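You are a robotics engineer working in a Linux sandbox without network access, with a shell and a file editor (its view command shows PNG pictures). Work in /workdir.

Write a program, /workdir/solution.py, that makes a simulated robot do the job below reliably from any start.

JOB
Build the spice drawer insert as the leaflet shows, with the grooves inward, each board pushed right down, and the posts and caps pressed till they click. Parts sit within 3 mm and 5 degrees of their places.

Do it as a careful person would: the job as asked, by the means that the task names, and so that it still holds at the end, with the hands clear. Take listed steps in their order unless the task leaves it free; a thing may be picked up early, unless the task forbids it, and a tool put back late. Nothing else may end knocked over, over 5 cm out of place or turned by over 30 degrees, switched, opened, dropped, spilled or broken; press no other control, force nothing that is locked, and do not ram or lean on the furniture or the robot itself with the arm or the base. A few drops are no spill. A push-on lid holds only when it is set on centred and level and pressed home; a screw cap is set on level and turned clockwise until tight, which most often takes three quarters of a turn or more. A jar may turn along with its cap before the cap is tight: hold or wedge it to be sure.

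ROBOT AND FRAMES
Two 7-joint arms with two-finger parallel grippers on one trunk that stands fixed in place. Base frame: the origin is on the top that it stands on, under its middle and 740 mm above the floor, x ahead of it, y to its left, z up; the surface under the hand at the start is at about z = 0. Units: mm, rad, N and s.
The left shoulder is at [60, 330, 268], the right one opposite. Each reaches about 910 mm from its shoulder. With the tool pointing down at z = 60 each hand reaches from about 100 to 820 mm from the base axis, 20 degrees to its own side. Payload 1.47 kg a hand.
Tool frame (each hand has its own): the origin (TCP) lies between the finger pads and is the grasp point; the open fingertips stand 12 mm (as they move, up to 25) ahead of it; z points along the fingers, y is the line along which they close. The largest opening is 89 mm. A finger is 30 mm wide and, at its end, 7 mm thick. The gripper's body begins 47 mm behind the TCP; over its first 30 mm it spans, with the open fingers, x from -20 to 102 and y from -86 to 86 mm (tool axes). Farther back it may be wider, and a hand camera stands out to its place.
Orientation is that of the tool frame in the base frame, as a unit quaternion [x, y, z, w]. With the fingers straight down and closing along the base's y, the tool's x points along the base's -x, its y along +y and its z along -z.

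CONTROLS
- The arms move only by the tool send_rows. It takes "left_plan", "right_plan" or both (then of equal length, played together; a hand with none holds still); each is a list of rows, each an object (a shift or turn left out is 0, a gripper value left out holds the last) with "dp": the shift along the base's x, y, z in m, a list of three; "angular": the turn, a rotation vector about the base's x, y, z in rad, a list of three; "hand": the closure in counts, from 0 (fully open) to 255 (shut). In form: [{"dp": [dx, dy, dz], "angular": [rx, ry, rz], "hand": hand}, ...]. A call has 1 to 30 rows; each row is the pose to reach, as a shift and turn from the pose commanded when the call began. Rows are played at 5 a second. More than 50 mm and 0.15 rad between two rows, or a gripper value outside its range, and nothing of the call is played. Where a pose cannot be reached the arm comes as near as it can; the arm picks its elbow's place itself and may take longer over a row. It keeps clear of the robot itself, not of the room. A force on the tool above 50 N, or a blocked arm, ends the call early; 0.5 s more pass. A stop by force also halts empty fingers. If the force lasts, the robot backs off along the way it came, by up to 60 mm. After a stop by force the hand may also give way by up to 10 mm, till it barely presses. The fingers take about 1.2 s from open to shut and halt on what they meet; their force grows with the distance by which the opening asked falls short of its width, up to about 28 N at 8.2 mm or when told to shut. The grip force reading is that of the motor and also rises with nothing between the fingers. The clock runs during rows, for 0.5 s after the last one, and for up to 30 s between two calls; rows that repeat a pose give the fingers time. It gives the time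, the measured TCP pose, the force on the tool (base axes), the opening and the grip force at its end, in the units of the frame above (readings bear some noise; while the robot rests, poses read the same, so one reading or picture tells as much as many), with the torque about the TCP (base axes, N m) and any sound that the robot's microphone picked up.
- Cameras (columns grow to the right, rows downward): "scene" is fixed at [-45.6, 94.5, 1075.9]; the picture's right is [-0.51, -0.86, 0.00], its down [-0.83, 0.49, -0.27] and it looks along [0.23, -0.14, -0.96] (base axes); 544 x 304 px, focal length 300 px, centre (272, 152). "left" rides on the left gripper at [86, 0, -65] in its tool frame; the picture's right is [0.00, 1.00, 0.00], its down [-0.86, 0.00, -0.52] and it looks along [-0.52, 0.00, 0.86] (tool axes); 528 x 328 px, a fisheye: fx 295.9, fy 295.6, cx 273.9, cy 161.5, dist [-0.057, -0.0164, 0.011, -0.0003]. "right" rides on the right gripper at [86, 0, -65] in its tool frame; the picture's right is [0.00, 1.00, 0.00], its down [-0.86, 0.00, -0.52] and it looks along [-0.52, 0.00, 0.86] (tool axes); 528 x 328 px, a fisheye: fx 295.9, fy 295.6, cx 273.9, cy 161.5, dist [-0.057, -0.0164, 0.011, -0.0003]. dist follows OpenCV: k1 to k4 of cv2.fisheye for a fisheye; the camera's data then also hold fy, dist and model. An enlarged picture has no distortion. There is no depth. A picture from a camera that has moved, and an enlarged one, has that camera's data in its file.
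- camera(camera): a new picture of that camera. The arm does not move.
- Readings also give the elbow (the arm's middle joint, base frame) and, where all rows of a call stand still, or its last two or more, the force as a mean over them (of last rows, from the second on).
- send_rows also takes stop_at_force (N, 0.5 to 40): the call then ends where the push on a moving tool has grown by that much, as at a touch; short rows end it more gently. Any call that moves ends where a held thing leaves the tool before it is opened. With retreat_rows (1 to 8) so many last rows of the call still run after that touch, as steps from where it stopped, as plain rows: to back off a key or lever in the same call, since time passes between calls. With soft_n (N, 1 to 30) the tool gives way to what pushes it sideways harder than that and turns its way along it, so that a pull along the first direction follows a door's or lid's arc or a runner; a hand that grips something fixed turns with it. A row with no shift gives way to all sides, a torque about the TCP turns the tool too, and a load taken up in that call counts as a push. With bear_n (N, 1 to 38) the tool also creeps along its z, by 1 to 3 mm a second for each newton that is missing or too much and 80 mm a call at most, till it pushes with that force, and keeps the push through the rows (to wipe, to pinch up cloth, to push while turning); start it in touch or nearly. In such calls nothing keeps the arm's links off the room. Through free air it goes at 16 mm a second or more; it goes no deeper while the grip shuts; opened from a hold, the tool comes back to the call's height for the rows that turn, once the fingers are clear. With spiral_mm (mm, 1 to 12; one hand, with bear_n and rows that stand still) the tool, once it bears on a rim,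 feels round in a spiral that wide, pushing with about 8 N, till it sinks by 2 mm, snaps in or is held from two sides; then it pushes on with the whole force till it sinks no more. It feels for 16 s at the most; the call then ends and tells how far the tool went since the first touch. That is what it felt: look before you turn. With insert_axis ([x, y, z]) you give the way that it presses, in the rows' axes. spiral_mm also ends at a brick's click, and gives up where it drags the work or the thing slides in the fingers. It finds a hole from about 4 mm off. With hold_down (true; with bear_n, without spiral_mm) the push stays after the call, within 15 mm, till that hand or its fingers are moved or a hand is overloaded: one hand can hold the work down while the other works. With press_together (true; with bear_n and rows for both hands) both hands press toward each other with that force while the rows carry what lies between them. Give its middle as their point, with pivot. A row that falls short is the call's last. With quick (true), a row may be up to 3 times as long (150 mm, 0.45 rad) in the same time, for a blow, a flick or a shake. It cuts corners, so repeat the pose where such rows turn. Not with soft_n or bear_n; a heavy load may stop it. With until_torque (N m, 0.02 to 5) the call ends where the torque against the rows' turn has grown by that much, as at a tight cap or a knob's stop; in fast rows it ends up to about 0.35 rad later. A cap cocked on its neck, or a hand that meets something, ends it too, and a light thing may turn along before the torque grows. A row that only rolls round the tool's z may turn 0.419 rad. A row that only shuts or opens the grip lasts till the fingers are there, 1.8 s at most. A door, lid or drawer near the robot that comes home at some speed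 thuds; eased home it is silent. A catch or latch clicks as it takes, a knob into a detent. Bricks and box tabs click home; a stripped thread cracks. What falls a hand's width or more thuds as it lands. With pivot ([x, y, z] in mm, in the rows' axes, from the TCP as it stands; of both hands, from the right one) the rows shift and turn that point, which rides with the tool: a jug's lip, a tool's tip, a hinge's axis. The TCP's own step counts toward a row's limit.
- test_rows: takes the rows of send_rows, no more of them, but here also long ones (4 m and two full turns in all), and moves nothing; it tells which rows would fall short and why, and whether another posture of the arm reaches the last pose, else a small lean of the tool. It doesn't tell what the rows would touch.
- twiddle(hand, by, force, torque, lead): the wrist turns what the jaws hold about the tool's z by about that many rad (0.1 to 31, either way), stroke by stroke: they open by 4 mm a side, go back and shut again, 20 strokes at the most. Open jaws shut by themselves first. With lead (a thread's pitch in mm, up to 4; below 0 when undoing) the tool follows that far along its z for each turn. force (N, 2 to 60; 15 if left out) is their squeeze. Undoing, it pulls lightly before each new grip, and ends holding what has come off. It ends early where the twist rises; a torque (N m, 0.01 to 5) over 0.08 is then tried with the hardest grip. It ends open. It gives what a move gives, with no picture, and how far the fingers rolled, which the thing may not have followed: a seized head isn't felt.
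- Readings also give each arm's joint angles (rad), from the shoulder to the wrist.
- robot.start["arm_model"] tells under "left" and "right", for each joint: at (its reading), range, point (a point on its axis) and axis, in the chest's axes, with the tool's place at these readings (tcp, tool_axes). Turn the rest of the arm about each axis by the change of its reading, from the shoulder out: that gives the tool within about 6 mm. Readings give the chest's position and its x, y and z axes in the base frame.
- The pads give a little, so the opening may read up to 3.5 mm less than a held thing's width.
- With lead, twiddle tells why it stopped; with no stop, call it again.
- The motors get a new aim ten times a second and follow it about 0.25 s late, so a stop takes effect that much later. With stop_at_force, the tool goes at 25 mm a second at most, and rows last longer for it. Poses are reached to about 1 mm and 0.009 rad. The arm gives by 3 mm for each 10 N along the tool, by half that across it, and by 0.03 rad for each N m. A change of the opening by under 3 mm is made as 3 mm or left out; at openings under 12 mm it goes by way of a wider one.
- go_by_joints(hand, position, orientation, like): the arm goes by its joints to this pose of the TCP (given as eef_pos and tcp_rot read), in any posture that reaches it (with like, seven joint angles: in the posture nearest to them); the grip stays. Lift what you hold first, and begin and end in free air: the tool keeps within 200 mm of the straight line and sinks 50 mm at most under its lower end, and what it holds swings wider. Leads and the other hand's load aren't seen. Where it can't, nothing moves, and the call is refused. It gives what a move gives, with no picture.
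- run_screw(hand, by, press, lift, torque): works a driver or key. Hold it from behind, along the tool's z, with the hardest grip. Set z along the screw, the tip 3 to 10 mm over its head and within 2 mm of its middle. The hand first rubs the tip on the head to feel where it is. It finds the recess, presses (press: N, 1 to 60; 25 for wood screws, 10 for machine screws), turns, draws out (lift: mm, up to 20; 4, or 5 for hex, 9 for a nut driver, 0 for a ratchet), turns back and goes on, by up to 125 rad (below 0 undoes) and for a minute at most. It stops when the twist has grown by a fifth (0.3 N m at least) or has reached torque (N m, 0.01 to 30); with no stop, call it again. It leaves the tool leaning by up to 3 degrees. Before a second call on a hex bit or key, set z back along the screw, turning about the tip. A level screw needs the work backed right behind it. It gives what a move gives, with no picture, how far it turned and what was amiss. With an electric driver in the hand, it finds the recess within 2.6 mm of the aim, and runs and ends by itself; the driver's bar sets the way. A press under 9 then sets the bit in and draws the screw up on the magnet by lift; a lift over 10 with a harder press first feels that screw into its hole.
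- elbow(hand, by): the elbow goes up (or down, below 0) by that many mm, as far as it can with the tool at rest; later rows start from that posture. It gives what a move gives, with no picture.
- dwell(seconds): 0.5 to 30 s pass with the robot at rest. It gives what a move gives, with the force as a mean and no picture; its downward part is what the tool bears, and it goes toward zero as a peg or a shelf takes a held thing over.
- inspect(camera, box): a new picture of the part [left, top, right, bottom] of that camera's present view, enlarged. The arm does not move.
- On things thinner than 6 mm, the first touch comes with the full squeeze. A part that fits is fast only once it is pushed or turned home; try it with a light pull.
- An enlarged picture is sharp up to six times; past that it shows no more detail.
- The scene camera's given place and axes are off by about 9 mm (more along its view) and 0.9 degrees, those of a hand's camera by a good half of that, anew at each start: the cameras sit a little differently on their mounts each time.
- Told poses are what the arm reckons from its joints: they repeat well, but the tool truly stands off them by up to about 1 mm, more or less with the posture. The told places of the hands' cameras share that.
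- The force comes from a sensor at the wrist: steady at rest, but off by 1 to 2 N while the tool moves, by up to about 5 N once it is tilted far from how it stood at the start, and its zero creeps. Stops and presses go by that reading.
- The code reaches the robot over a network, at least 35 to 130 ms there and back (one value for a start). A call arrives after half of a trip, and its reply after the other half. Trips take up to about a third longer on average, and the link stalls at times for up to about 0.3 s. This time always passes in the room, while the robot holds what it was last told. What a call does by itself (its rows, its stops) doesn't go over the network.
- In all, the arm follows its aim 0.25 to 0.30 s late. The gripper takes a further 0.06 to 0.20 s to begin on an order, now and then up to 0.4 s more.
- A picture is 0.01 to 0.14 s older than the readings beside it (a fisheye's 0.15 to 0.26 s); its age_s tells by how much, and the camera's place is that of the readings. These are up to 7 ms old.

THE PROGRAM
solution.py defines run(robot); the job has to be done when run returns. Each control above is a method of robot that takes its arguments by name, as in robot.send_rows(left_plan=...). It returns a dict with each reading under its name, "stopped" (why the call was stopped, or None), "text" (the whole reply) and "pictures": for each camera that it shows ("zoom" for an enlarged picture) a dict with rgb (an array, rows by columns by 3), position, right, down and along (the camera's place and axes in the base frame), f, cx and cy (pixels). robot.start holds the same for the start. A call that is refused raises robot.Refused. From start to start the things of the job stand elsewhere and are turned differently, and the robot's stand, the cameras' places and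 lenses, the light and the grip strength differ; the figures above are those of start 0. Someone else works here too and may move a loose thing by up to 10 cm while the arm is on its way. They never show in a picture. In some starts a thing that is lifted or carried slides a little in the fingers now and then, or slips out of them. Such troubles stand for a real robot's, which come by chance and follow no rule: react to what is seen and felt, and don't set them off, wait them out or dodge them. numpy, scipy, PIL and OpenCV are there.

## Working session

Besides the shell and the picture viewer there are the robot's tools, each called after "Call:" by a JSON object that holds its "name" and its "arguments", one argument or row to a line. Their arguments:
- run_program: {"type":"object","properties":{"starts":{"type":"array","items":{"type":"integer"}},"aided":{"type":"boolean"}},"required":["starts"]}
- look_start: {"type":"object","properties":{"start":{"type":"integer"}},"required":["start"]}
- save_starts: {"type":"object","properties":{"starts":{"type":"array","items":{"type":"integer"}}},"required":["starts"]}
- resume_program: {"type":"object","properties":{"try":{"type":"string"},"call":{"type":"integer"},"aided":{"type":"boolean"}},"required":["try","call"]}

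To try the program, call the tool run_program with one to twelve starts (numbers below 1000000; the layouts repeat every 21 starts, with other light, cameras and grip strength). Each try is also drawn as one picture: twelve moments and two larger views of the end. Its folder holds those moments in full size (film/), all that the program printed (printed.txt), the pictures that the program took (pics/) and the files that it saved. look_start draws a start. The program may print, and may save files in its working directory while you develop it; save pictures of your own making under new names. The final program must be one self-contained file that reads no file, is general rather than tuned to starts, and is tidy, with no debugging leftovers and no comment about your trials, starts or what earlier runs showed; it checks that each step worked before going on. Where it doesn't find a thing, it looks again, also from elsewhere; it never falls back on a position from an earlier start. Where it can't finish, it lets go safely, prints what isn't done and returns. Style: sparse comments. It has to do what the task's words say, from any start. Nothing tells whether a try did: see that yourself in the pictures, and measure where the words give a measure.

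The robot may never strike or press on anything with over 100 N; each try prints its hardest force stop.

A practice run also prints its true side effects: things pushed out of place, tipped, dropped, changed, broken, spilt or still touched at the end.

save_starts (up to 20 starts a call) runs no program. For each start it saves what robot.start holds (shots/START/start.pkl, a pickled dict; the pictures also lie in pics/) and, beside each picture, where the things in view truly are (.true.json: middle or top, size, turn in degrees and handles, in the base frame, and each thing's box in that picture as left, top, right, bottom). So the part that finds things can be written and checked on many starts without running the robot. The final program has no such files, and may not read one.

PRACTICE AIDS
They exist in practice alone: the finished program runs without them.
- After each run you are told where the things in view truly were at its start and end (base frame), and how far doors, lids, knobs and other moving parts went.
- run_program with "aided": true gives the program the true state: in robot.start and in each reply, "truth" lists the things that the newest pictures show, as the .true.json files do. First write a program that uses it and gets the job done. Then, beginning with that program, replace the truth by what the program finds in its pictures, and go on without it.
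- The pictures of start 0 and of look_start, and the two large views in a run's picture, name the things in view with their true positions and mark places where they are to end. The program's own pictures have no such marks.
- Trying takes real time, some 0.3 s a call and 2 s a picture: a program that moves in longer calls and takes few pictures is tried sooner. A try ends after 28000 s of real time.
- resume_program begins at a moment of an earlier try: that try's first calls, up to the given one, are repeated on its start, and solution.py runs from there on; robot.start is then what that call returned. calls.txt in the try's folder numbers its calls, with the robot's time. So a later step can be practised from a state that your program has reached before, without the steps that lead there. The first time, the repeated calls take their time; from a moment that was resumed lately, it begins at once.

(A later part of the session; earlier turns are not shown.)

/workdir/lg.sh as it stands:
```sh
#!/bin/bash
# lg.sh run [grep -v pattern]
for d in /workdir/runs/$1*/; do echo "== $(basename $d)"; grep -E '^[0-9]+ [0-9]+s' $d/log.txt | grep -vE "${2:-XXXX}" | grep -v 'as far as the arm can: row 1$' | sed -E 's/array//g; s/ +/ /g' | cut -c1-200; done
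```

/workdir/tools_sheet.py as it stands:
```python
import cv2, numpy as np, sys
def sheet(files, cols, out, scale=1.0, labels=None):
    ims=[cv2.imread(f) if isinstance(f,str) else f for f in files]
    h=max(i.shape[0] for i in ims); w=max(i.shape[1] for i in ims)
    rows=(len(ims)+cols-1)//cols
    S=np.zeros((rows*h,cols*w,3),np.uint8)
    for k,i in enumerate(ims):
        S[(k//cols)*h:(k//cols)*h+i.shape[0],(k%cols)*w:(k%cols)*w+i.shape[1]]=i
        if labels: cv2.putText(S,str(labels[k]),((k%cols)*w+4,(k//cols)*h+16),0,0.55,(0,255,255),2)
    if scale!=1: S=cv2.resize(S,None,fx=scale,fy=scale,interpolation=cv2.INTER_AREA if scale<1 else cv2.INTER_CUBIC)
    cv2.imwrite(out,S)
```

```bash
cd /workdir && sed -n 1,270p src/f_job.py
```

```text
# ---------------------------------------------------------------- the bench

OPEN = 89
POSTURE = (0, -0.4, 0, 2.0, 0, 1.5, -1.57)
SURVEY = {'right': [((310, -180, 440), -90, 24), ((335, 75, 370), -90, 24), ((300, -445, 350), -90, 24),
                    ((440, -510, 400), -100, 8), ((140, -590, 400), -160, 24)],
          'left': [((150, 160, 420), 70, 24), ((440, 190, 420), 90, 24)]}
CALIBRATION = {'right': [((70, -90, 300), -60, 30), ((-60, -10, 290), -25, 0), ((0, 130, 300), -90, 0),
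                         ((0, 80, 230), -100, 35), ((110, 0, 260), -175, 0), ((60, 20, 210), -100, 35)],
               'left': [((-40, 110, 300), 20, 20), ((0, 60, 240), 90, 35), ((-20, 130, 300), -90, 0),
                        ((90, 20, 280), 170, 10)]}


class Bench:
    """Knows where things are, and moves the hands among them."""

    def __init__(self, robot):
        self.arms = self.left, self.right = Arm(robot, 'left'), Arm(robot, 'right')
        self.ground = ground_heights(self.arms)
        self.base, self.loose, self.fitted = None, [], []

    def boxes(self, base=None):
        base = self.base if base is None else base
        boxes = [b for thing in self.loose for b in posed(thing.pose, thing.kind.body)]
        return boxes + [b for thing in self.fitted for b in posed(base @ thing.pose, thing.kind.body)]

    def relief(self):
        return Relief(self.ground, self.boxes() + ([] if self.base is None else posed(self.base, BASE_BODY)))

    def go(self, arm, T, hand=None):
        """Takes a hand, with what it holds, over everything to the pose."""
        self.park(self.arms[arm is self.left])
        if not self.travel(arm, T, hand):
            self.home(arm)
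            if not self.travel(arm, T, hand):
                raise Trouble('there is no clear way')

    def travel(self, arm, T, hand=None, relief=None):
        path = self.way(arm, T, max(arm.width, hand or 0), arm.load, relief or self.relief())
        if path:
            arm.parked = False
            arm.follow(path, hand=hand)
            arm.lift_elbow()
        return bool(path)

    def way(self, arm, T, opening, load, relief, lead=(), then=()):
        """A clear path to the pose that the arm can follow, between a lead and a sequel if they are given, or None."""
        A = lead[-1] if lead else arm.aim
        load = skin(posed(load.pose, load.kind.body), 6) if load else np.zeros((0, 3))
        wide = [at_height(arm.outward(Q, 340), max(Q[2, 3], 200)) for Q in (A, T)]
        for via, delay in (([], 0), (wide, 0), ([], 0.3), (wide, 0.4)):
            poses = [Q for a, b in zip([A] + via, via + [T]) for Q in arm.swing(a, b, delay)]
            path = relief.over(poses, [np.r_[arm.points(Q, opening), apply(Q, load)] for Q in poses])
            if path:
                verdict = arm.reaches([*lead, *thinned(path, 30 - len(lead) - len(then)), *then], opening)
                if verdict is not None:
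                    return path if verdict else None
        return None

    def approach(self, arm, T, opening, load, relief, lead=()):
        """A few poses that lead over to the pose, down to it and up again, or None if the arm has no leeway there."""
        inward = (arm.shoulder - T[:3, 3]) * (1, 1, 0)
        then = [moved(T, *(4 * inward / norm(inward) - (0, 0, 2))), moved(T, dz=60)]
        path = self.way(arm, then[-1], opening, load, relief, lead, then)
        return path and thinned(path, 10) + then

    def home(self, arm):
        """Takes the arm to its usual posture, high above the table."""
        T = frame((330, 330 * arm.side, 360), wrist(90 * arm.side))
        if not self.travel(arm, T):
            with contextlib.suppress(Trouble):
                arm.follow([at_height(arm.aim, 360)])
        arm.parked = False
        arm.jump(T, POSTURE)

    def park(self, arm):
        if not arm.parked:
            T = frame((290, 510 * arm.side, 330), wrist(130 * arm.side))
            if not self.travel(arm, T) or arm.wound():
                self.home(arm)
                self.travel(arm, T)
            arm.parked = True

    def wake(self):
        for arm in self.arms:
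            x, y, _ = arm.pose[:3, 3]
            arm.follow([frame((min(x, 380), y, 370), arm.pose[:3, :3])], 45, hand=OPEN)
        for arm in self.arms:
            arm.jump(frame((330, 330 * arm.side, 350), wrist(90 * arm.side)), POSTURE)

    def visit(self, arm, T, relief):
        """Takes the hand to the pose if it can be there."""
        hand = None if arm.load else OPEN
        return arm.strain(T) + relief.crowding(arm.points(T, OPEN)) < np.inf and self.travel(arm, T, hand, relief)

    def tour(self, arm, poses):
        """Pictures from those of the poses that the arm can take."""
        views, relief = [], self.relief()
        self.park(self.arms[arm is self.left])
        if arm.wound():
            self.home(arm)
        for T in poses:
            if self.visit(arm, T, relief):
                views.append(arm.look())
            else:
                log('skipped view', T[:3, 3], relief.crowding(arm.points(T, OPEN)))
        return views

    def survey(self, turn=0):
        return [view for arm in (self.left, self.right) for view in self.tour(
            arm, [eye_pose(eye, yaw + turn, lean) for eye, yaw, lean in SURVEY[arm.name]])]

    def get_to_know(self, turn):
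        """Finds the base, learns how the cameras sit, maps the table and finds the parts."""
        views = self.survey(turn)
        self.base = next((T for T in map(spot_base, views[2:] + views[:2]) if T is not None), None)
        if self.base is None:
            raise Lost('the base was not found')
        self.ground = ground_heights(self.arms, views, self.base)
        self.note(views, ())
        for arm in (self.left, self.right):
            poses = [eye_pose(self.base[:3, 3] + offset, yaw, lean) for offset, yaw, lean in CALIBRATION[arm.name]]
            more = self.tour(arm, poses)
            base, share = fit(more, BASE_EDGES, self.base, (0, 1, 2, 5), (14, 11, 8, 5, 3, 2, 1.2, 1.2), camera=arm.camera)
            log('cal', arm.name, len(more), base[:3, 3], round(yaw_of(base), 2), round(share, 2), arm.camera.mount)
            if share < 0.85 or len(more) < 3:
                arm.camera.mount = np.zeros(6)
                raise Lost('the base did not show clearly')
            self.base = base
        self.ground = ground_heights(self.arms, views, self.base)
        self.note(views, (LYING, STANDING, CAP))

    def take_stock(self, turn):
        """Looks over the table again for the base and, if the hands are empty, for the loose parts."""
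        views = self.survey(turn)
        self.find_base(views)
        if not any(arm.load for arm in self.arms):
            self.note(views, (LYING, STANDING, CAP))
        log('loose', sorted(collections.Counter(t.kind.name + t.kind.__class__.__name__[0] for t in self.loose).items()))

    def find_base(self, views):
        views = [view for view in views if view.camera is self.right.camera]
        guesses, found = [self.base] + [T for T in map(spot_base, views) if T is not None], []
        for T in guesses:
            T = at_height(T, self.base[2, 3]) @ flat(0, 0, 180 * (abs(wrap(yaw_of(T) - yaw_of(self.base))) > 90))
            for reaches in ((12, 8, 5), (5, 3, 2, 1.2)):
                T, share = fit(views, BASE_EDGES, T, LEVEL, reaches, self.boxes(T))
            found.append((share, T))
            if share > 0.85:
                break
        share, T = max(found, key=lambda f: f[0])
        log('base', gap(self.base, T)[0], round(yaw_of(T) - yaw_of(self.base), 1), [round(f[0], 2) for f in found])
        if share < 0.6:
            raise Lost('the base was not found')
        self.base = T

    def floor(self, kind, T):
        """The height of what a post or cap rests on there."""
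        if within(self.base, T[:3, 3], 150, 110):
            return self.base[2, 3]
        return 1.0 if kind is STANDING and self.ground_at(T, 16) > 0 else 0.0

    def ground_at(self, T, reach):
        (x, y), n = np.round((T[:2, 3] - ROOM[::2]) / 2).astype(int), reach // 2
        return self.ground[y - n:y + n + 1, x - n:x + n + 1].max()

    def note(self, views, kinds):
        """Lists the loose parts anew."""
        found = []
        for view in views:
            x, y, _ = view.eye
            area = max(x - 260, TABLE[0]), min(x + 260, TABLE[1]), max(y - 240, TABLE[2]), min(y + 240, TABLE[3])
            if kinds and view.eye[2] < 390:
                found += [(2.0, thing) for thing in spot_boards(view, area, self.base)]
            for kind in kinds:
                found += [(score - norm(T[:2, 3] - (x, y)) / 1000, Thing(kind, at_height(T, self.floor(kind, T))))
                          for score, T in kind.spot(view, area)]
        self.loose = []
        for _, thing in sorted(found, key=lambda f: -f[0]):
            x, y = thing.pose[:2, 3]
            taken = [other.pose for other in self.loose] + [self.base @ other.pose for other in self.fitted]
            if self.ground_at(thing.pose, 8) <= 20 and all(norm(T[:2, 3] - (x, y)) > 22 for T in taken):
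                self.loose.append(thing)

    def track(self, arm, view):
        """Measures the base anew; tells whether it shows where it was."""
        blockers = self.boxes() + (posed(view.tool @ arm.load.pose, arm.load.kind.body) if arm.load else [])
        base, share = fit([view], BASE_EDGES, self.base, LEVEL, (6, 3, 1.5, 1), blockers)
        log('track', gap(self.base, base)[0], round(yaw_of(base) - yaw_of(self.base), 2), round(share, 2))
        if share > 0.45:
            self.base = base
        return share > 0.45

    def examine(self, arm, kind, T):
        """The pose of a part that is expected about there, or None."""
        view = arm.look()
        if kind in BOARDS:
            return kind.measure(view, T)
        zoom = arm.zoom(view, kind.corners(T, 8))
        if zoom is None:
            return None
        turns = tuple(yaw_of(T) + np.arange(-12, 13, 4)) if kind is not CAP else (yaw_of(T),)
        starts = [Q for _, Q in kind.spot(zoom, around(T, 65), T[2, 3], 1, 1.0, turns) if norm(gap(T, Q)[0]) < 12]
        seen = next((Q for Q in (kind.measure(zoom, Q) for Q in starts + [T]) if Q is not None), None)
        log('examine', kind.name, len(starts), None if seen is None else (gap(T, seen)[0], round(wrap(yaw_of(seen) - yaw_of(T)), 1)), data=(kind.__class__.__name__, T, seen))
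        return seen


# ---------------------------------------------------------------- the job

POST_SEATS = [flat(x, y, 0, -11) for x, y in SOCKETS]
CAP_SEATS = [flat(x, y, 0, 56) for x, y in SOCKETS]
BOARD_SEATS = ([(LONG_SIDE, flat(0, y, 180 * (y > 0), 55)) for y in (95, -95)]
               + [(SHORT_SIDE, flat(x, 0, 90 * np.sign(x), 55)) for x in (135, -135)]
               + [(LONG_DIVIDER, flat(0, y, 0, 50)) for y in (31.7, -31.7)]
               + [(SHORT_DIVIDER, flat(x, 0, 90, 50)) for x in (0, 67.5, -67.5)])

STEPS = [(STANDING, T) for T in POST_SEATS] + BOARD_SEATS + [(CAP, T) for T in CAP_SEATS]

TURNS = (None, 0, 20, -20, 10)

Choice = collections.namedtuple('Choice', 'cost tool part tag')


class Job(Bench):

    def __init__(self, robot):
        super().__init__(robot)
        self.tried, self.ready = collections.Counter(), False

    def busy(self):
        return next((arm for arm in self.arms if arm.load), None)

    def ranked(self, arm, relief, items, grip, opening):
        """The items, (cost, pose of the part, tag), at which the hand fits, the cheapest first."""
        choices = [Choice(cost + arm.strain(T @ grip), T @ grip, T, tag) for cost, T, tag in items]
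        choices = [c._replace(cost=c.cost + relief.crowding(arm.points(c.tool, opening))) for c in choices if c.cost < np.inf]
        return sorted((c for c in choices if c.cost < np.inf), key=lambda c: c.cost)

    def plan(self, things, targets):
        """The arm, the thing and the grasp with which it is best taken to one of the targets, or None."""
        relief, kind, options, leads = self.relief(), things[0].kind, [], {}
        sources = [(thing.doubt, thing.pose @ turn, thing) for thing in things for turn in kind.turns]
        for arm, grasp in itertools.product(self.arms, kind.grasps):
            picks = self.ranked(arm, relief, sources, grasp.pose, grasp.opening)
            cost = grasp.cost + kind.hands[arm.name] + 3 * self.tried[arm, grasp.pose.tobytes()]
            options.append((cost, arm, grasp, picks, picks and self.ranked(arm, relief, targets, grasp.pose, grasp.width + 9)))
        for _ in range(80):
            options = [option for option in options if option[3] and option[4]]
            if not options:
                break
            _c, arm, grasp, picks, places = min(options, key=lambda o: o[0] + o[3][0].cost + o[4][0].cost)
            self.park(self.arms[arm is self.left])
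            if arm.wound():
                self.home(arm)
            key = picks[0].tool.tobytes() + arm.aim.tobytes()
            if key not in leads:
                leads[key] = self.approach(arm, picks[0].tool, grasp.opening, None, relief)
            if not leads[key]:
                del picks[0]
            elif not self.approach(arm, places[0].tool, grasp.width + 9, Thing(kind, inv(grasp.pose)), relief, leads[key]):
                del places[0]
            else:
                thing = picks[0].tag
                thing.pose = picks[0].part
                log('plan', arm.name, kind.name, _, np.round([_c, picks[0].cost, places[0].cost], 1), np.round(picks[0].tool[:2, 3]), np.round(wrist_angles(picks[0].tool)), np.round(wrist_angles(places[0].tool)))
                return arm, thing, grasp
        return None

    def pick(self, things, targets):
```

```bash
cd /workdir && sed -n 271,560p src/f_job.py
```

```text
        """Lifts one of the things so that it can be brought to one of the targets; gives the arm, or None."""
        if self.busy():
            return self.busy()
        for _ in range(8):
            choice = self.plan(things, targets) if things else None
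            if choice is None:
                return None
            arm, thing, grasp = choice
            kind = thing.kind
            T = thing.pose @ grasp.pose
            yaw, lean = wrist_angles(T)
            if kind is not LYING or lean > 0 or not self.visit(arm, view_pose(thing.pose[:3, 3], 190, yaw, 10), self.relief()):
                self.go(arm, moved(T, dz=105 if kind in BOARDS else 70), OPEN)
            expected, seen = thing.pose, self.examine(arm, kind, thing.pose)
            if seen is None:
                raise Lost(f'a {kind.name} is not where it was')
            thing.pose = seen
            T = seen @ grasp.pose
            if near(seen, expected, 8, 12):
                self.tried[arm, grasp.pose.tobytes()] += 1
                if self.approach(arm, T, grasp.opening, None, self.relief()):
                    break
        else:
            raise Lost(f'a {kind.name} does not show clearly')
        arm.open_to(grasp.opening)
        if not near(arm.aim, T, 120, 15):
            self.go(arm, moved(T, dz=70))
        arm.follow([moved(T, dz=42)])
        arm.follow([T], 5, stop_at_force=6)
        if not near(arm.pose, T, 3, 2):
            raise Lost(f'the fingers met something on the way to a {kind.name}')
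        off = inv(arm.pose) @ T
        arm.shut()
        log('grip', kind.name, arm.width, off[:3, 3], arm.force)
        if not -4.5 < arm.width - grasp.width < 1.5:
            raise Lost(f'the fingers did not close on a {kind.name}')
        self.loose.remove(thing)
        arm.load = Thing(kind, frame(off[:3, 3] * (1, 0, 1)) @ inv(grasp.pose))
        self.tried[arm, grasp.pose.tobytes()] -= 1
        arm.follow([moved(arm.aim, dz=30)], 8)
        return arm

    def bring(self, arm, targets, height):
        """Carries the load to a height above the target that suits best, and gives that target's tag."""
        relief, opening = self.relief(), arm.width + 9
        for _ in range(2):
            for choice in self.ranked(arm, relief, targets, inv(arm.load.pose), opening)[:16]:
                if self.approach(arm, choice.tool, opening, arm.load, relief):
                    self.go(arm, moved(choice.tool, dz=height))
                    return choice.tag
            self.home(arm)
        raise Trouble(f'the {arm.load.kind.name} cannot be brought to its place')

    def seats(self, kind, seat):
        return [(0, self.base @ seat @ turn, seat @ turn) for turn in kind.turns]

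    def align(self, arm, seat, height):
        """Brings the load to a height above its seat, going by what the camera shows; gives the tool's final goal."""
        for _ in range(3):
            view = arm.look()
            if not self.track(arm, view):
                raise Lost('the base is not where it was')
            load = arm.load
            if load.kind in BOARDS:
                T, share = fit([view], load.kind.edges, view.tool @ load.pose, LEVEL, (3, 1.5, 0.8))
                log('in hand', *gap(load.pose, inv(view.tool) @ T) * np.array([[1], [1000]]), round(share, 2), data=(load.kind.name, load.pose))
                if share > 0.6:
                    load.pose = inv(view.tool) @ T
            goal = self.base @ seat @ inv(load.pose)
            d, w = gap(arm.pose, moved(goal, dz=height))
            log('align', d, 1000 * w)
            if np.abs(d).max() > 3:
                arm.follow([moved(goal, dz=height)], 15)
                continue
            step = np.r_[d, w] * (np.abs(np.r_[d, w]) > (0.75, 0.75, 3, 0.007, 0.007, 0.0055))
            if not step.any():
                break
            arm.send([nudged(arm.aim, step)])
        return moved(arm.aim, dz=goal[2, 3] - arm.pose[2, 3])

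    def lower(self, arm, goal, force):
        """Goes down toward the goal until something resists; gives the height that is left."""
        arm.follow([moved(goal, dz=-2)], 5, stop_at_force=force)
        log('lower', round(arm.pose[2, 3] - goal[2, 3], 1), arm.force, arm.torque, 'snap' in arm.text)
        return arm.pose[2, 3] - goal[2, 3]

    def sink(self, arm, goal, rim):
        """Lowers a post or a cap to its catch, rubbing it round in growing circles while it rests on the rim."""
        for radius, start in itertools.product((1.2, 2.2, 3.4, 4.6), (0, 180)):
            if self.lower(arm, goal, 5) < rim - 3.5:
                return
            goal, z = at_height(arm.aim, goal[2, 3]) if radius + start == 1.2 else goal, arm.pose[2, 3]
            middle = at_height(goal, z - 3)
            arm.send([middle] + [moved(middle, *(rot('z', start + a) @ (radius, 0, 0))) for a in range(0, 361, 30)] + [middle])
            log('rub', radius, round(z - arm.pose[2, 3], 1), arm.force)
        raise Trouble(f'a {arm.load.kind.name} did not go in')

    def enter(self, arm, goal, rim):
        """Eases a board past the rim of its grooves, rubbing it to and fro where it rests on that."""
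        force, torque = arm.force, arm.torque
        across = goal[:3, 1] * (1, 1, 0)
        for shift in (0, 1.3, -1.3, 2.6, -2.6, 0, 3.9, -3.9):
            T = moved(goal, *(shift * across))
            arm.follow([moved(T, dz=rim - 4)], 1.5)
            log('enter', shift, round(arm.pose[2, 3] - goal[2, 3], 1), (arm.force - force) @ goal[:3, :3], (arm.torque - torque) @ goal[:3, :3])
            if arm.force[2] - force[2] < 1.0 and abs((arm.torque - torque) @ goal[:3, 1]) < 0.08:
                return T
        raise Trouble('a board did not enter its grooves')

    def press(self, arm, force, lowest):
        """Presses down in steps up to the force; tells whether that clicked."""
        for _ in range(12):
            if 'snap' in arm.text or arm.force[2] > force - 2 or arm.pose[2, 3] < lowest:
                break
            arm.send([moved(arm.aim, dz=-float(np.clip((force - arm.force[2]) / 4, 1.2, 2.2)))])
            log('press', round(arm.pose[2, 3], 1), arm.force, 'snap' in arm.text)
        return 'snap' in arm.text

    def release(self, arm, rise=70):
        if arm.force[2] > 8:
            arm.send([moved(arm.aim, dz=(arm.force[2] - 4) / 5)])
        arm.load = None
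        arm.open_to(arm.width + 9.5)
        arm.follow([moved(arm.aim, dz=rise)], 14)

    def stand_post(self):
        """Lifts a lying post and stands it on the base's cork, or lays it there if the hand cannot turn it up."""
        spots = [self.base @ flat(x, y, yaw) for x, y in ((0, 0), (50, 0), (-50, 0)) for yaw in range(0, 360, 30)]
        posts = [thing for thing in self.loose if thing.kind is LYING]
        standing = [(0, T @ LYING.upright, Thing(STANDING, T)) for T in spots]
        lying = [(20, T, Thing(LYING, T)) for T in spots[:12]]
        targets = standing + lying
        arm = self.pick(posts, targets)
        if arm is None:
            raise Lost('no post can be taken')
        post = self.bring(arm, targets, 20)
        goal = post.pose @ (LYING.upright if post.kind is STANDING else np.eye(4)) @ inv(arm.load.pose)
        arm.follow([moved(goal, dz=8)], 10)
        self.lower(arm, moved(goal, dz=-4), 2.5)
        self.release(arm)
        self.loose.append(post)

    def fit_post(self, seat):
        while not any(thing and thing.kind is STANDING for thing in self.loose + [arm.load for arm in self.arms]):
            self.stand_post()
        arm = self.pick([thing for thing in self.loose if thing.kind is STANDING], self.seats(STANDING, seat))
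        if arm is None:
            raise Trouble('a socket is out of reach')
        seat = self.bring(arm, self.seats(STANDING, seat), 70)
        goal = self.align(arm, seat, 15)
        self.sink(arm, goal, 11)
        clicked = self.press(arm, 44, goal[2, 3] - 12)
        self.release(arm)
        arm.open_to(OPEN)
        seen = self.examine(arm, STANDING, self.base @ seat)
        log('post', clicked, seen is not None)
        self.fitted.append(Thing(STANDING, seat))

    def fit_board(self, kind, seat):
        arm = self.pick([thing for thing in self.loose if thing.kind is kind], self.seats(kind, seat))
        if arm is None:
            raise Lost(f'no {kind.name} can be taken')
        seat = self.bring(arm, self.seats(kind, seat), 90)
        goal = self.align(arm, seat, 60)
        goal = self.enter(arm, goal, 55)
        if self.lower(arm, goal, 8) > 4:
            raise Trouble('board stuck')
        self.press(arm, 14, goal[2, 3] - 3)
        self.release(arm)
        self.fitted.append(Thing(kind, seat))

    def fit_cap(self, seat):
        arm = self.pick([thing for thing in self.loose if thing.kind is CAP], self.seats(CAP, seat))
        if arm is None:
            raise Lost('no cap can be taken')
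        seat = self.bring(arm, self.seats(CAP, seat), 45)
        goal = self.align(arm, seat, 12)
        self.sink(arm, goal, 8)
        clicked = self.press(arm, 44, goal[2, 3] - 3)
        self.release(arm)
        arm.open_to(OPEN)
        seen = self.examine(arm, CAP, self.base @ seat)
        log('cap', clicked, seen is not None)
        self.fitted.append(Thing(CAP, seat))

    def make_room(self):
        """Slides the base a little where a corner lies too close to the arm's column."""
        arm, relief = self.right, Relief(self.ground, self.boxes())
        rim = skin([box((-150, -110, 6), (150, 110, 6))], 5)
        rim = rim[~within(np.eye(4), rim, 149, 109)]

        def worth(T):
            room = norm(apply(T, np.c_[SOCKETS, np.zeros(4)])[:, :2] - arm.shoulder[:2]).min()
            return min(room, 150) - 0.1 * norm(gap(self.base, T)[0]) - 0.3 * abs(wrap(yaw_of(T) - yaw_of(self.base)))

        poses = [moved(self.base @ flat(0, 0, yaw), dx, dy) for yaw in range(-18, 19, 3)
                 for dx in range(-36, 37, 4) for dy in range(-36, 37, 4) if np.hypot(dx, dy) <= 36]
        for T in sorted(poses, key=worth, reverse=True):
            if worth(T) < worth(self.base) + 10:
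                return
            if relief.depth(apply(T, rim), 6) < 0 and relief.depth(apply(T, rim * (1, 1, 2)), 12) < 0 and all(
                    relief.depth(apply(blend(self.base, T, t), rim), 2) < 0 for t in (0.5, 0.75)):
                break
        log('slide', round(worth(self.base)), round(worth(T)), gap(self.base, T))
        hands = [frame(self.base[:3, 3] + (0, 0, tip_reach(OPEN)), wrist(yaw)) for yaw in range(-180, 180, 30)]
        relief = self.relief()
        hand = min(hands, key=lambda H: sum(arm.strain(Q) + relief.crowding(arm.points(moved(Q, dz=3), OPEN)) for Q in (H, T @ inv(self.base) @ H)))
        self.go(arm, moved(hand, dz=12), OPEN)
        self.lower(arm, moved(hand, dz=-3), 3)
        arm.send([arm.aim] * 3, bear_n=20)
        arm.follow([T @ inv(self.base) @ arm.aim], 4, 0.03, bear_n=20)
        arm.follow([moved(arm.aim, dz=30)], 8)
        view, = self.tour(arm, [view_pose(T[:3, 3], 330, -100, 24)])
        self.base = at_height(spot_base(view), self.base[2, 3])
        self.base = fit([view], BASE_EDGES, self.base, LEVEL, (8, 5, 3))[0]
        self.track(arm, view)
        log('slid', gap(T, self.base), round(worth(self.base)))

    def prepare(self, turn):
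        self.get_to_know(turn)
        log('loose', sorted(collections.Counter(t.kind.name + t.kind.__class__.__name__[0] for t in self.loose).items()))
        self.make_room()

    def withdraw(self):
        """Lifts the hands out of whatever they were doing."""
        for arm in self.arms:
            if not arm.parked:
                if not arm.load:
                    arm.open_to(min(arm.width + 10, OPEN))
                with contextlib.suppress(Trouble):
                    arm.follow([moved(arm.aim, dz=np.clip(170 - arm.aim[2, 3], 5, 90))], 14)

    def persist(self, action):
        """Does the action, and after a setback looks round as need be and does it again."""
        lost = False
        for turn in TURNS:
            try:
                if turn is not None:
                    self.withdraw()
                    if lost:
                        self.take_stock(turn)
                return action(turn or 0)
            except Trouble as why:
                print('setback:', why)
                log('SETBACK', why)
                trouble, lost = why, isinstance(why, Lost) and self.ready
        raise trouble

    def step(self, kind, seat):
        if kind is STANDING:
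            self.fit_post(seat)
        elif kind is CAP:
            self.fit_cap(seat)
        else:
            self.fit_board(kind, seat)

    def build(self):
        if not self.ready:
            self.wake()
            self.persist(self.prepare)
        self.ready = True
        for kind, seat in STEPS[len(self.fitted):]:
            self.tried.clear()
            self.persist(lambda _: self.step(kind, seat))
        for arm in self.arms:
            self.park(arm)


def run(robot):
    job = Job(robot)
    try:
        job.build()
    except Trouble as why:
        print('not done:', why)
        log('TROUBLE', why)
```

```bash
cd /workdir && cat sub.py exp/data.py tmp/tail.py exp/smoke.py; ls runs | tail -20; ls runs/028_start2
```

```text
def sub(f,a,b,n=1):
    f='/workdir/src/'+f; s=open(f).read(); assert s.count(a)==n,(f,a,s.count(a)); open(f,'w').write(s.replace(a,b))
def block(f,a,b,new):
    f='/workdir/src/'+f; s=open(f).read(); assert s.count(a)==1,(f,a,s.count(a)); i=s.index(a); j=s.index(b,i) if b else len(s); open(f,'w').write(s[:i]+new+s[j:])
A,B,C,D,E,F='a_core.py b_see.py c_parts.py d_arm.py e_room.py f_job.py'.split()
import sys,glob,pickle,time,os
sys.path.insert(0,'/workdir')
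for _f in sorted(glob.glob('/workdir/src/*.py')): exec(compile(open(_f).read(),_f,'exec'))
from tools_sheet import sheet
np.set_printoptions(precision=2, suppress=True, linewidth=220)
def calls(run):
    f=open(run+'/calls.pkl','rb'); out=[]
    while True:
        try: c=pickle.load(f)
        except Exception: return out
        if c[0]=='skip': out+=[out[0]]*c[1]; continue
        if isinstance(c[2],dict):
            if 'left_grip_width' in c[2]: last=c[2]
            else: c[2].update({k:v for k,v in last.items() if k.startswith(('left_','right_'))})
        out.append(c)
def pic(p): return dict(p,rgb=cv2.imdecode(p['rgb'],1))
def view_of(c,cams):
    n,kw,r=c; cam=kw['camera']; p=r['pictures'].get('zoom') or r['pictures'][cam]
    v=View(pic(p),cams[cam],r[cam+'_grip_width']); v.name=cam; v.truth=r.get('truth'); return v
TAGS='Rcal0 Rcal1 Rcal2 Rcal3 Rcal4 Rlong Rshort Rcap0 Rcap1 Lpost0 Lpost1 Lcal0 Lcal1 Lcal2'.split()
def survey(i):
    cs=calls(f'/workdir/runs/01{2 if i<10 else 3}_start{i}'); out={}; k=-1; cams={'left':Camera(),'right':Camera()}
    for c in cs:
        if c[0]=='camera': k+=1; out[TAGS[k]]=view_of(c,cams); out[TAGS[k]].zooms=[]
        if c[0]=='inspect': out[TAGS[k]].zooms.append(view_of(c,cams))
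    return out
def truth(V,name):
    out={}
    for v in V.values():
        for t in v.truth:
            if t['name']==name: out[tuple(t['centre'])]=t
    return list(out.values())
def ortho(v,x0,x1,y0,y1,res,z=0,image=None):
    X,Y=np.meshgrid(np.arange(x1,x0,-res),np.arange(y1,y0,-res),indexing='ij')
    P=np.stack([X,Y,0*X+z],-1); uv=v.px(P)
    return v.sample(v.rgb if image is None else image,uv),v.inside(uv)&~hidden(v.eye,P,v.blockers,2),P
def bgr(im): return np.ascontiguousarray(np.clip(im,0,255).astype(np.uint8)[...,::-1])
def draw(v,outline,T,scale=1,im=None,col=(0,0,255)):
    if im is None: im=cv2.resize(bgr(v.rgb),None,fx=scale,fy=scale,interpolation=cv2.INTER_CUBIC)
    for u in v.px(apply(T,outline.P)):
        if np.abs(u).max()<3000: cv2.circle(im,tuple(np.round(((u+.5)*scale-.5)*16).astype(int)),12,col,-1,cv2.LINE_AA,4)
    return im
def rectified(v,T,w,h,res,tick=1,gain=1.0):
    """picture on plane z=0 of frame T; x right, y up"""
    X,Y=np.meshgrid(np.arange(-w,w,res)+res/2,np.arange(h,-h,-res)-res/2)
    P=apply(T,np.stack([X,Y,0*X],-1)); im=bgr(v.sample(v.rgb,v.px(P))*gain)
    H,W=im.shape[:2]
    for k in range(-int(w),int(w)+1,tick):
        x=int(round((k+w)/res)); cv2.line(im,(x,H-1),(x,H-(14 if k%5==0 else 6)),(0,255,255) if k else (0,0,255),1)
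    for k in range(-int(h),int(h)+1,tick):
        y=int(round((h-k)/res)); cv2.line(im,(0,y),(14 if k%5==0 else 6,y),(0,255,255) if k else (0,0,255),1)
    return im
def profile(v,T,a,b,half=0.5,kind='bright',res=0.05):
    a,b=np.array(a,float),np.array(b,float); L=norm(b-a); u=(b-a)/L; n=np.cross(u,(0,0,1))
    s=np.arange(0,L,res); P=a+s[:,None,None]*u+np.linspace(-half,half,9)[:,None]*n
    y=v.sample(v[kind],v.px(apply(T,P))).mean(1); d=gaussian_filter1d(y,3,order=1)/res
    pk=[k for k in range(1,len(s)-1) if abs(d[k])>=abs(d[k-1]) and abs(d[k])>abs(d[k+1]) and abs(d[k])>0.15*np.abs(d).max()]
    return [(round(float((a+s[k]*u)@u),2),round(float(d[k]),2)) for k in pk]
def log(*a,**k): pass
def records(run):
    f=open(run+'/data.pkl','rb'); out=[]
    while True:
        try: out.append(pickle.load(f))
        except Exception: return out
def view_at(cs,n,mounts):
    while cs[n][0] not in ('camera','inspect'): n-=1
    cams={}
    for k,(m,t) in mounts.items(): cams[k]=Camera(); cams[k].mount=m; cams[k].table=t
    return view_of(cs[n],cams)
KINDS={'Standing':STANDING,'Lying':LYING,'Cap':CAP}
exec(open('/workdir/exp/data.py').read())
cs=calls(glob.glob('runs/'+sys.argv[1])[0]); h=sys.argv[2]; a=int(sys.argv[3]); b=int(sys.argv[4]) if len(sys.argv)>4 else len(cs)
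for n in range(a if a>0 else len(cs)+a,b):
    k,kw,r=cs[n]
    if k=='test_rows' or isinstance(r,str): print(n,k,(r if isinstance(r,str) else r['text'])[:200]); continue
    if k in('camera','inspect'): continue
    T=frame(r[h+'_eef_pos'],Rotation.from_quat(r[h+'_tcp_rot']).as_matrix())
    print(n,k[:5],{x:y for x,y in kw.items() if 'plan' not in x and k=='send_rows'} or '',r[h+'_eef_pos'],np.round(wrist_angles(T),1),'F',r[h+'_ft_force'],'M',r[h+'_wrist_torque'],r[h+'_grip_width'],np.round(r[h+'_joint angles'],1) if len(sys.argv)>5 else '',[l[:150] for l in r['text'].split('\n') if 'reach' in l or 'heard' in l or 'stopped' in l or 'first touch' in l] or '')
# runs the job from a checkpoint on a stub robot, to catch plain errors
exec(open('/workdir/exp/data.py').read())
import base64,zlib
run,n=sys.argv[1],sys.argv[2]
cs=calls(run); s=pickle.loads(zlib.decompress(base64.b64decode(open(f'{run}/ck_{n}.txt').read())))
KS=[STANDING,LYING,CAP,*BOARDS]
last=[c for c in cs if c[0]=='camera'][-1]
def log(*a,data=None):
    if a[0] in('TROUBLE','slide','SETBACK'): print(*a)
class Fake:
    Refused=KeyError
    def __init__(s): s.start=cs[0][2]; s.r=dict(cs[int(n)][2]); s.r['text']='snap'; s.r['stopped']=None; s.calls=0
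    def put(s,h,T): s.r[h+'_eef_pos']=T[:3,3]; s.r[h+'_tcp_rot']=Rotation.from_matrix(T[:3,:3]).as_quat(); s.r[h+'_joint angles']=[0]*7; s.r[h+'_elbow']=[0,0,500]; s.calls+=1; return dict(s.r)
    def send_rows(s,**k):
        h='left' if 'left_plan' in k else 'right'; rows=k[h+'_plan']; assert len(rows)<=30
        P=np.array([[0]*6]+[r['dp']+r['angular'] for r in rows]); assert norm(np.diff(P[:,:3],axis=0)).max()<0.05,P
        if 'hand' in rows[-1]: s.r[h+'_grip_width']=max(88.7-0.3495*rows[-1]['hand'],(75 if 86<s.r[h+'_grip_width']<88 else WIDTH[0]) if rows[-1]['hand']>250 else 0)
        a=job.arms[h=='right']
        return s.put(h,nudged(a.aim,np.r_[1000*P[-1,:3],P[-1,3:]]))
    def test_rows(s,**k): assert len(list(k.values())[0])<=30; s.calls+=1; return dict(text='every row is in reach')
    def go_by_joints(s,hand,position,orientation,like): return s.put(hand,frame(position,Rotation.from_quat(orientation).as_matrix()))
    def dwell(s,**k): return dict(s.r)
    def elbow(s,**k): return dict(s.r)
WIDTH=[22]
def look(arm):
    v=view_of(last,{last[1]['camera']:arm.camera}); v.told=arm.pose@LENS; v.tool=arm.pose; return v
Arm.look=look
Arm.zoom=lambda arm,view,*a,**k: view
def examine(self,arm,kind,T,*a,**k): WIDTH[0]=kind.width; return T
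Bench.examine=examine; Bench.track=lambda *a,**k: True
_fit=fit
def fit(views,outline,T,*a,**k): return T,1.0
robot=Fake(); job=Job(robot)
job.base,job.ground=s['base'],s['ground']
job.loose=[Thing(KS[k],T) for k,T in s['loose']]; job.fitted=[Thing(KS[k],T) for k,T in s['fitted']]
for a,d in zip(job.arms,s['arms']): a.camera.__dict__.update(d.pop('camera')); a.__dict__.update(d); a.offset=np.zeros(6)
job.ready=True; #Job.prepare=
t=time.time(); job.build(); print('ok',len(job.fitted),robot.calls,'calls',round(time.time()-t),'s')
019_start0
020_start0
021_start0
021_start1
021_start15
022_start0
022_start15
023_start0
023_start9
024_start0
024_start9
025_start0
025_start9
026_start0
026_start9
027_start0
028_start1
028_start2
028_start3
028_start4
calls.pkl
calls.txt
ck_131.txt
ck_234.txt
ck_295.txt
ck_360.txt
ck_399.txt
ck_432.txt
ck_461.txt
ck_489.txt
ck_519.txt
ck_547.txt
ck_92.txt
data.pkl
film.png
log.txt
printed.txt
solution.py
```

```bash
cd /workdir && ./lg.sh 028_start2 'track|align' | head -150; cat runs/028_start2/printed.txt | tail -30
```

```text
== 028_start2
55 67s cal left 4 [ 277.2 -170.25 11.76] 80.72 1.0 [ 1.1 1.57 13.86 -2.14 0.07 -2.72]
81 94s cal right 6 [ 276.87 -170.31 11.06] 80.58 0.97 [ 1.19 3.34 -2.03 7.95 -0.6 -0.56]
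81 94s loose [('capC', 4), ('long dividerB', 2), ('long sideB', 2), ('postL', 3), ('postS', 1), ('short dividerB', 3), ('short sideB', 2)]
81 94s slide 109 145 (([32., 8., 0.]), ([0. , 0. , 0.1]))
84 119s lower 3.1 [-0.1 -0.7 1.2] [0.09 0.05 0.02] False
87 124s STOP stopped in row 3 (right hand): the held thing left the tool; the commanded pose is now the measured one
92 129s slid (([-3.85, 1.09, 0. ]), ([ 0. , 0. , -0.01])) 147
92 129s STEP 0 post
94 129s plan right post 0 [0. 0.5 0. ] [200. 188.] [-90. -0.] [-94. -0.]
99 134s examine post 1 (([ 0.87, -0.85, -1.75]), 0.4)
104 141s grip post 21.8 [0.22 0.6 0.16] [-0.1 -0.2 0.4]
110 146s held post [ 3 -1 -1] yaw 0 tilt 0
113 148s held post [ 3 -1 0] yaw 0 tilt 0
116 150s held post [ 3 -1 0] yaw 0 tilt 0
117 152s lower 8.7 [-0.4 -0.4 0.6] [0.01 0.03 0.01] False
118 155s rub 1.2 -0.4 [-2.2 -2.5 8.9]
119 156s lower 8.5 [ 0. -0.5 0.1] [ 0.06 0.04 -0.01] False
120 160s rub 1.2 3.0 [-0.2 -0.6 -0.5]
121 161s lower -0.2 [-0.2 -0.6 1.1] [0.06 0.02 0. ] False
122 162s press 62.0 [-1.4 -2.1 6.4] False
123 163s press 61.9 [-2.3 -3.8 12.6] False
124 163s heard: snap
124 163s press 60.7 [-4.3 -7.3 18.1] True
131 170s examine post 1 (([-0.35, 1.96, 1.19]), 0.3)
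131 170s post True True
131 170s STEP 1 post
133 170s plan right post 0 [1. 0.7 0. ] [246. 259.] [-40. 52.] [-154. -38.]
138 175s examine post 1 (([0.64, 2.09, 0. ]), 4.1)
143 182s grip post 21.8 [ 0.52 -0.38 -0.57] [0. 0.1 0.1]
150 194s lower 5.7 [ 0.2 -0.5 0.6] [ 0.04 -0.01 -0.06] False
154 196s plan right post 0 [1.2 0.5 1.2] [ 306. -211.] [-154. -15.] [176. -15.]
159 199s examine post 1 (([0.64, 0.32, 0.64]), -0.4)
164 205s grip post 21.8 [-0.25 -0.14 -0.27] [ 0.1 -0.4 0.1]
170 210s held post [ 6 0 30] yaw -2 tilt 2
173 212s held post [-1 0 19] yaw 0 tilt 13
176 214s held post [-1 0 19] yaw 0 tilt 13
178 216s lower 36.9 [ 0.1 -0.1 -0.3] [ 0. -0.02 -0.01] False
179 220s rub 1.2 2.9 [ 0.1 -0.3 -0.4]
180 221s lower 31.5 [-0.3 -0.8 0.8] [-0.02 0.02 0. ] False
181 224s rub 1.2 1.1 [ 0.7 -0.3 3.5]
182 225s lower 30.4 [ 0.5 -0.5 1.2] [ 0.06 0. -0.01] False
183 229s rub 2.2 2.6 [2.6 0.3 1.7]
184 230s lower 26.7 [0.9 0. 1.2] [-0.01 -0.06 -0.12] False
185 234s rub 2.2 0.2 [0.3 0.2 8.2]
186 234s lower 26.5 [0.6 1.6 1.1] [ 0.12 -0.09 -0.2 ] False
187 238s rub 3.4 0.2 [ 0.2 -4.7 9.1]
188 239s lower 26.3 [-0.2 -0.9 1.7] [-0.02 -0.13 0.01] False
189 243s rub 3.4 0.2 [-2.7 3.9 8.8]
190 244s lower 26.1 [-0.3 2.6 1. ] [ 0.12 -0.03 -0.01] False
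191 248s rub 4.6 0.1 [ 3.3 -2.2 6.6]
192 248s lower 26.0 [-1.2 -0.1 1.7] [ 0.03 -0.08 0.01] False
193 252s rub 4.6 0.8 [-3.7 3.9 9.4]
193 252s SETBACK a post did not go in
194 254s STEP 1 post
199 256s held post [-1 0 8] yaw 0 tilt 16
202 259s held post [-2 0 8] yaw 0 tilt 17
203 260s lower 19.8 [ 0.2 0.3 -0.2] [-0.04 0. 0. ] False
204 264s rub 1.2 0.0 [-0.5 0.9 5.6]
205 264s lower 19.7 [0.3 0.1 0.4] [-0.03 0. 0.01] False
206 268s rub 1.2 0.0 [-0.1 -0.2 7.8]
207 269s lower 19.3 [ 0.1 0. -0.3] [ 0. -0.01 -0.01] False
208 273s rub 2.2 0.3 [ 0.5 -2.3 5.6]
209 274s lower 18.8 [-0.2 -0.3 0.6] [-0.01 -0.04 0.01] False
210 277s rub 2.2 0.2 [-0.9 3.2 7.5]
211 278s lower 17.8 [ 0.3 0.1 -0.1] [-0.01 0. 0.01] False
212 282s rub 3.4 2.9 [-0.2 -0.2 -0.5]
213 283s lower 9.7 [-0.6 0. 1.2] [-0.02 0. 0.01] False
214 287s rub 3.4 0.7 [-2. 2.1 6.7]
215 288s lower 8.2 [ 0. 0. -0.1] [-0.01 -0.04 0. ] False
216 291s rub 4.6 2.6 [ 0.2 0. -0.3]
217 292s lower 0.9 [-0.4 -0.2 1. ] [-0.02 0.01 0. ] False
218 293s press 59.4 [-1. -0.5 6.4] False
219 294s press 58.7 [-1.5 -2.4 11.8] False
220 295s press 57.5 [-2. -2.9 14.5] False
221 296s press 56.0 [-0.6 -1.7 14.7] False
222 296s press 54.3 [-1.2 -1.3 15.6] False
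223 297s press 52.7 [-1.9 0.6 17.3] False
224 298s press 50.6 [-2.4 0.7 19. ] False
225 299s press 48.7 [-3.4 0.7 20.4] False
226 300s press 46.7 [-3.2 -2.3 19.9] False
227 300s press 43.7 [-4.2 -1.4 18.8] False
234 307s examine post 0 None
234 307s post False False
234 307s STEP 2 post
238 311s plan left post 0 [1.5 0.7 0.6] [538. 82.] [130. -22.] [26. 68.]
243 317s examine post 1 (([-0.96, 0.43, 0. ]), 1.0)
250 326s grip post 21.8 [ 0.03 -0.33 -0.11] [-1. -0.8 -0.2]
257 337s lower 6.6 [-1.1 -2.7 4.7] [ 0.39 -0.58 -0.31] False
263 345s plan right post 0 [0. 0.5 0. ] [ 307. -109.] [-154. -0.] [176. -0.]
268 350s examine post 1 (([-1.48, -1.75, 0.1 ]), -0.0)
273 357s grip post 21.8 [ 0.16 0. -0.31] [-0.2 -0.2 0.5]
282 364s held post [-1 -1 1] yaw 0 tilt 1
283 366s lower 1.6 [-0.3 0.2 0.6] [-0.04 -0.03 0.02] False
284 366s press 63.2 [-0.2 -0.7 4.4] False
285 367s press 63.1 [-2.4 -1.1 9.5] False
286 368s press 63.0 [-4.3 0.4 14.4] False
287 369s press 62.8 [-6.4 -1.4 19.5] False
288 370s heard: snap
288 370s press 61.8 [-10.2 -1.8 25.6] True
295 376s examine post 1 (([-1.14, 0.04, -1.99]), 0.2)
295 376s post True True
295 376s STEP 3 post
300 381s plan left post 0 [1.5 2.1 0.1] [440. 269.] [160. 52.] [177. -38.]
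305 385s examine post 1 (([1.55, 0.15, 0. ]), 0.6)
310 392s grip post 21.8 [ 0.1 -0.06 0.64] [ 1.4 2.7 -1.4]
319 403s lower 5.4 [-1. -1.8 2.2] [ 0.22 -0.28 -0.22] False
325 411s plan right post 0 [0. 0.6 0.1] [ 311. -106.] [177. -0.] [-93. -0.]
330 416s examine post 1 (([ 0.67, -1.1 , 0.06]), 0.2)
335 423s grip post 21.8 [0.12 0.08 0.01] [-0.2 0.1 0.2]
341 429s held post [2 0 0] yaw 0 tilt 0
344 431s held post [2 0 1] yaw 0 tilt 0
347 433s held post [2 0 1] yaw 0 tilt 0
348 435s lower 0.8 [0. 0.2 0.9] [-0.02 -0.02 0.01] False
349 436s press 63.2 [-1. -0.7 4.7] False
350 436s press 63.1 [-1.9 -1. 8.8] False
351 437s press 63.1 [-3.6 -2.2 13.7] False
352 438s press 63.0 [-5.3 -4.2 18.5] False
353 439s heard: snap
353 439s press 61.9 [-7.7 -6.6 23.8] True
360 445s examine post 1 (([0.95, 1.05, 1.13]), 0.5)
360 445s post True True
360 445s STEP 4 long side
362 445s plan right long side 0 [0. 3.1 0.7] [310. 19.] [180. -0.] [-92. -0.]
371 457s grip long side 8.2 [ 0.17 -0.38 0.02] [-0.1 -0.1 0.2]
377 464s held long side [ 1 -1 2] yaw 0 tilt 0
377 464s in hand [ 1.02 0.05 -0. ] [0. 0. 2.49] 0.89
380 466s held long side [0 0 3] yaw 1 tilt 0
380 466s in hand [-0.01 0.07 -0. ] [-0. -0. -1.54] 0.81
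381 468s enter 0 51.2 [ 0.1 0.1 -0.3] [ 0.03 -0. 0.01]
382 470s lower 14.9 [-0.3 0.2 1.5] [-0.21 -0.02 0.03] False
382 470s SETBACK board stuck
383 472s STEP 4 long side
388 474s held long side [-1 -1 3] yaw 1 tilt 5
388 474s in hand [ 2.03 -0.08 -0. ] [0. 0. 1.95] 0.86
391 477s held long side [-3 -1 2] yaw 1 tilt 5
391 477s in hand [-0.01 -0.05 -0. ] [-0. 0. -2.47] 0.66
392 479s enter 0 51.1 [ 0.21 0.19 -0.3 ] [ 0.02 -0.03 -0.01]
393 482s lower 2.9 [-0.2 0.4 0.5] [ 0.01 -0.04 0.06] False
394 483s press 71.2 [-1.4 -2.1 6.1] False
395 483s press 71.2 [-2.7 -2.2 10. ] False
396 484s press 71.2 [-3.7 -3.5 13.6] False
399 488s STEP 5 long side
406 488s plan right long side 1 [0. 1.8 0.2] [310. 54.] [-0. -0.] [-92. -0.]
415 500s grip long side 8.2 [-0.35 0.48 -0.15] [-0.3 0.3 0.3]
421 506s held long side [0 0 0] yaw 0 tilt 0
421 506s in hand [-0.35 0.09 -0. ] [0. 0. 1.16] 0.91
424 509s held long side [ 1 -1 -1] yaw 0 tilt 0
424 509s in hand [-0. 0. -0.] [-0. 0. -0.08] 0.93
425 511s enter 0 50.7 [-0.2 0.01 -0.1 ] [-0.02 0.04 -0. ]
setback: a post did not go in
setback: board stuck
setback: board stuck
setback: board stuck
setback: board stuck
setback: board stuck
setback: board stuck
not done: board stuck
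```

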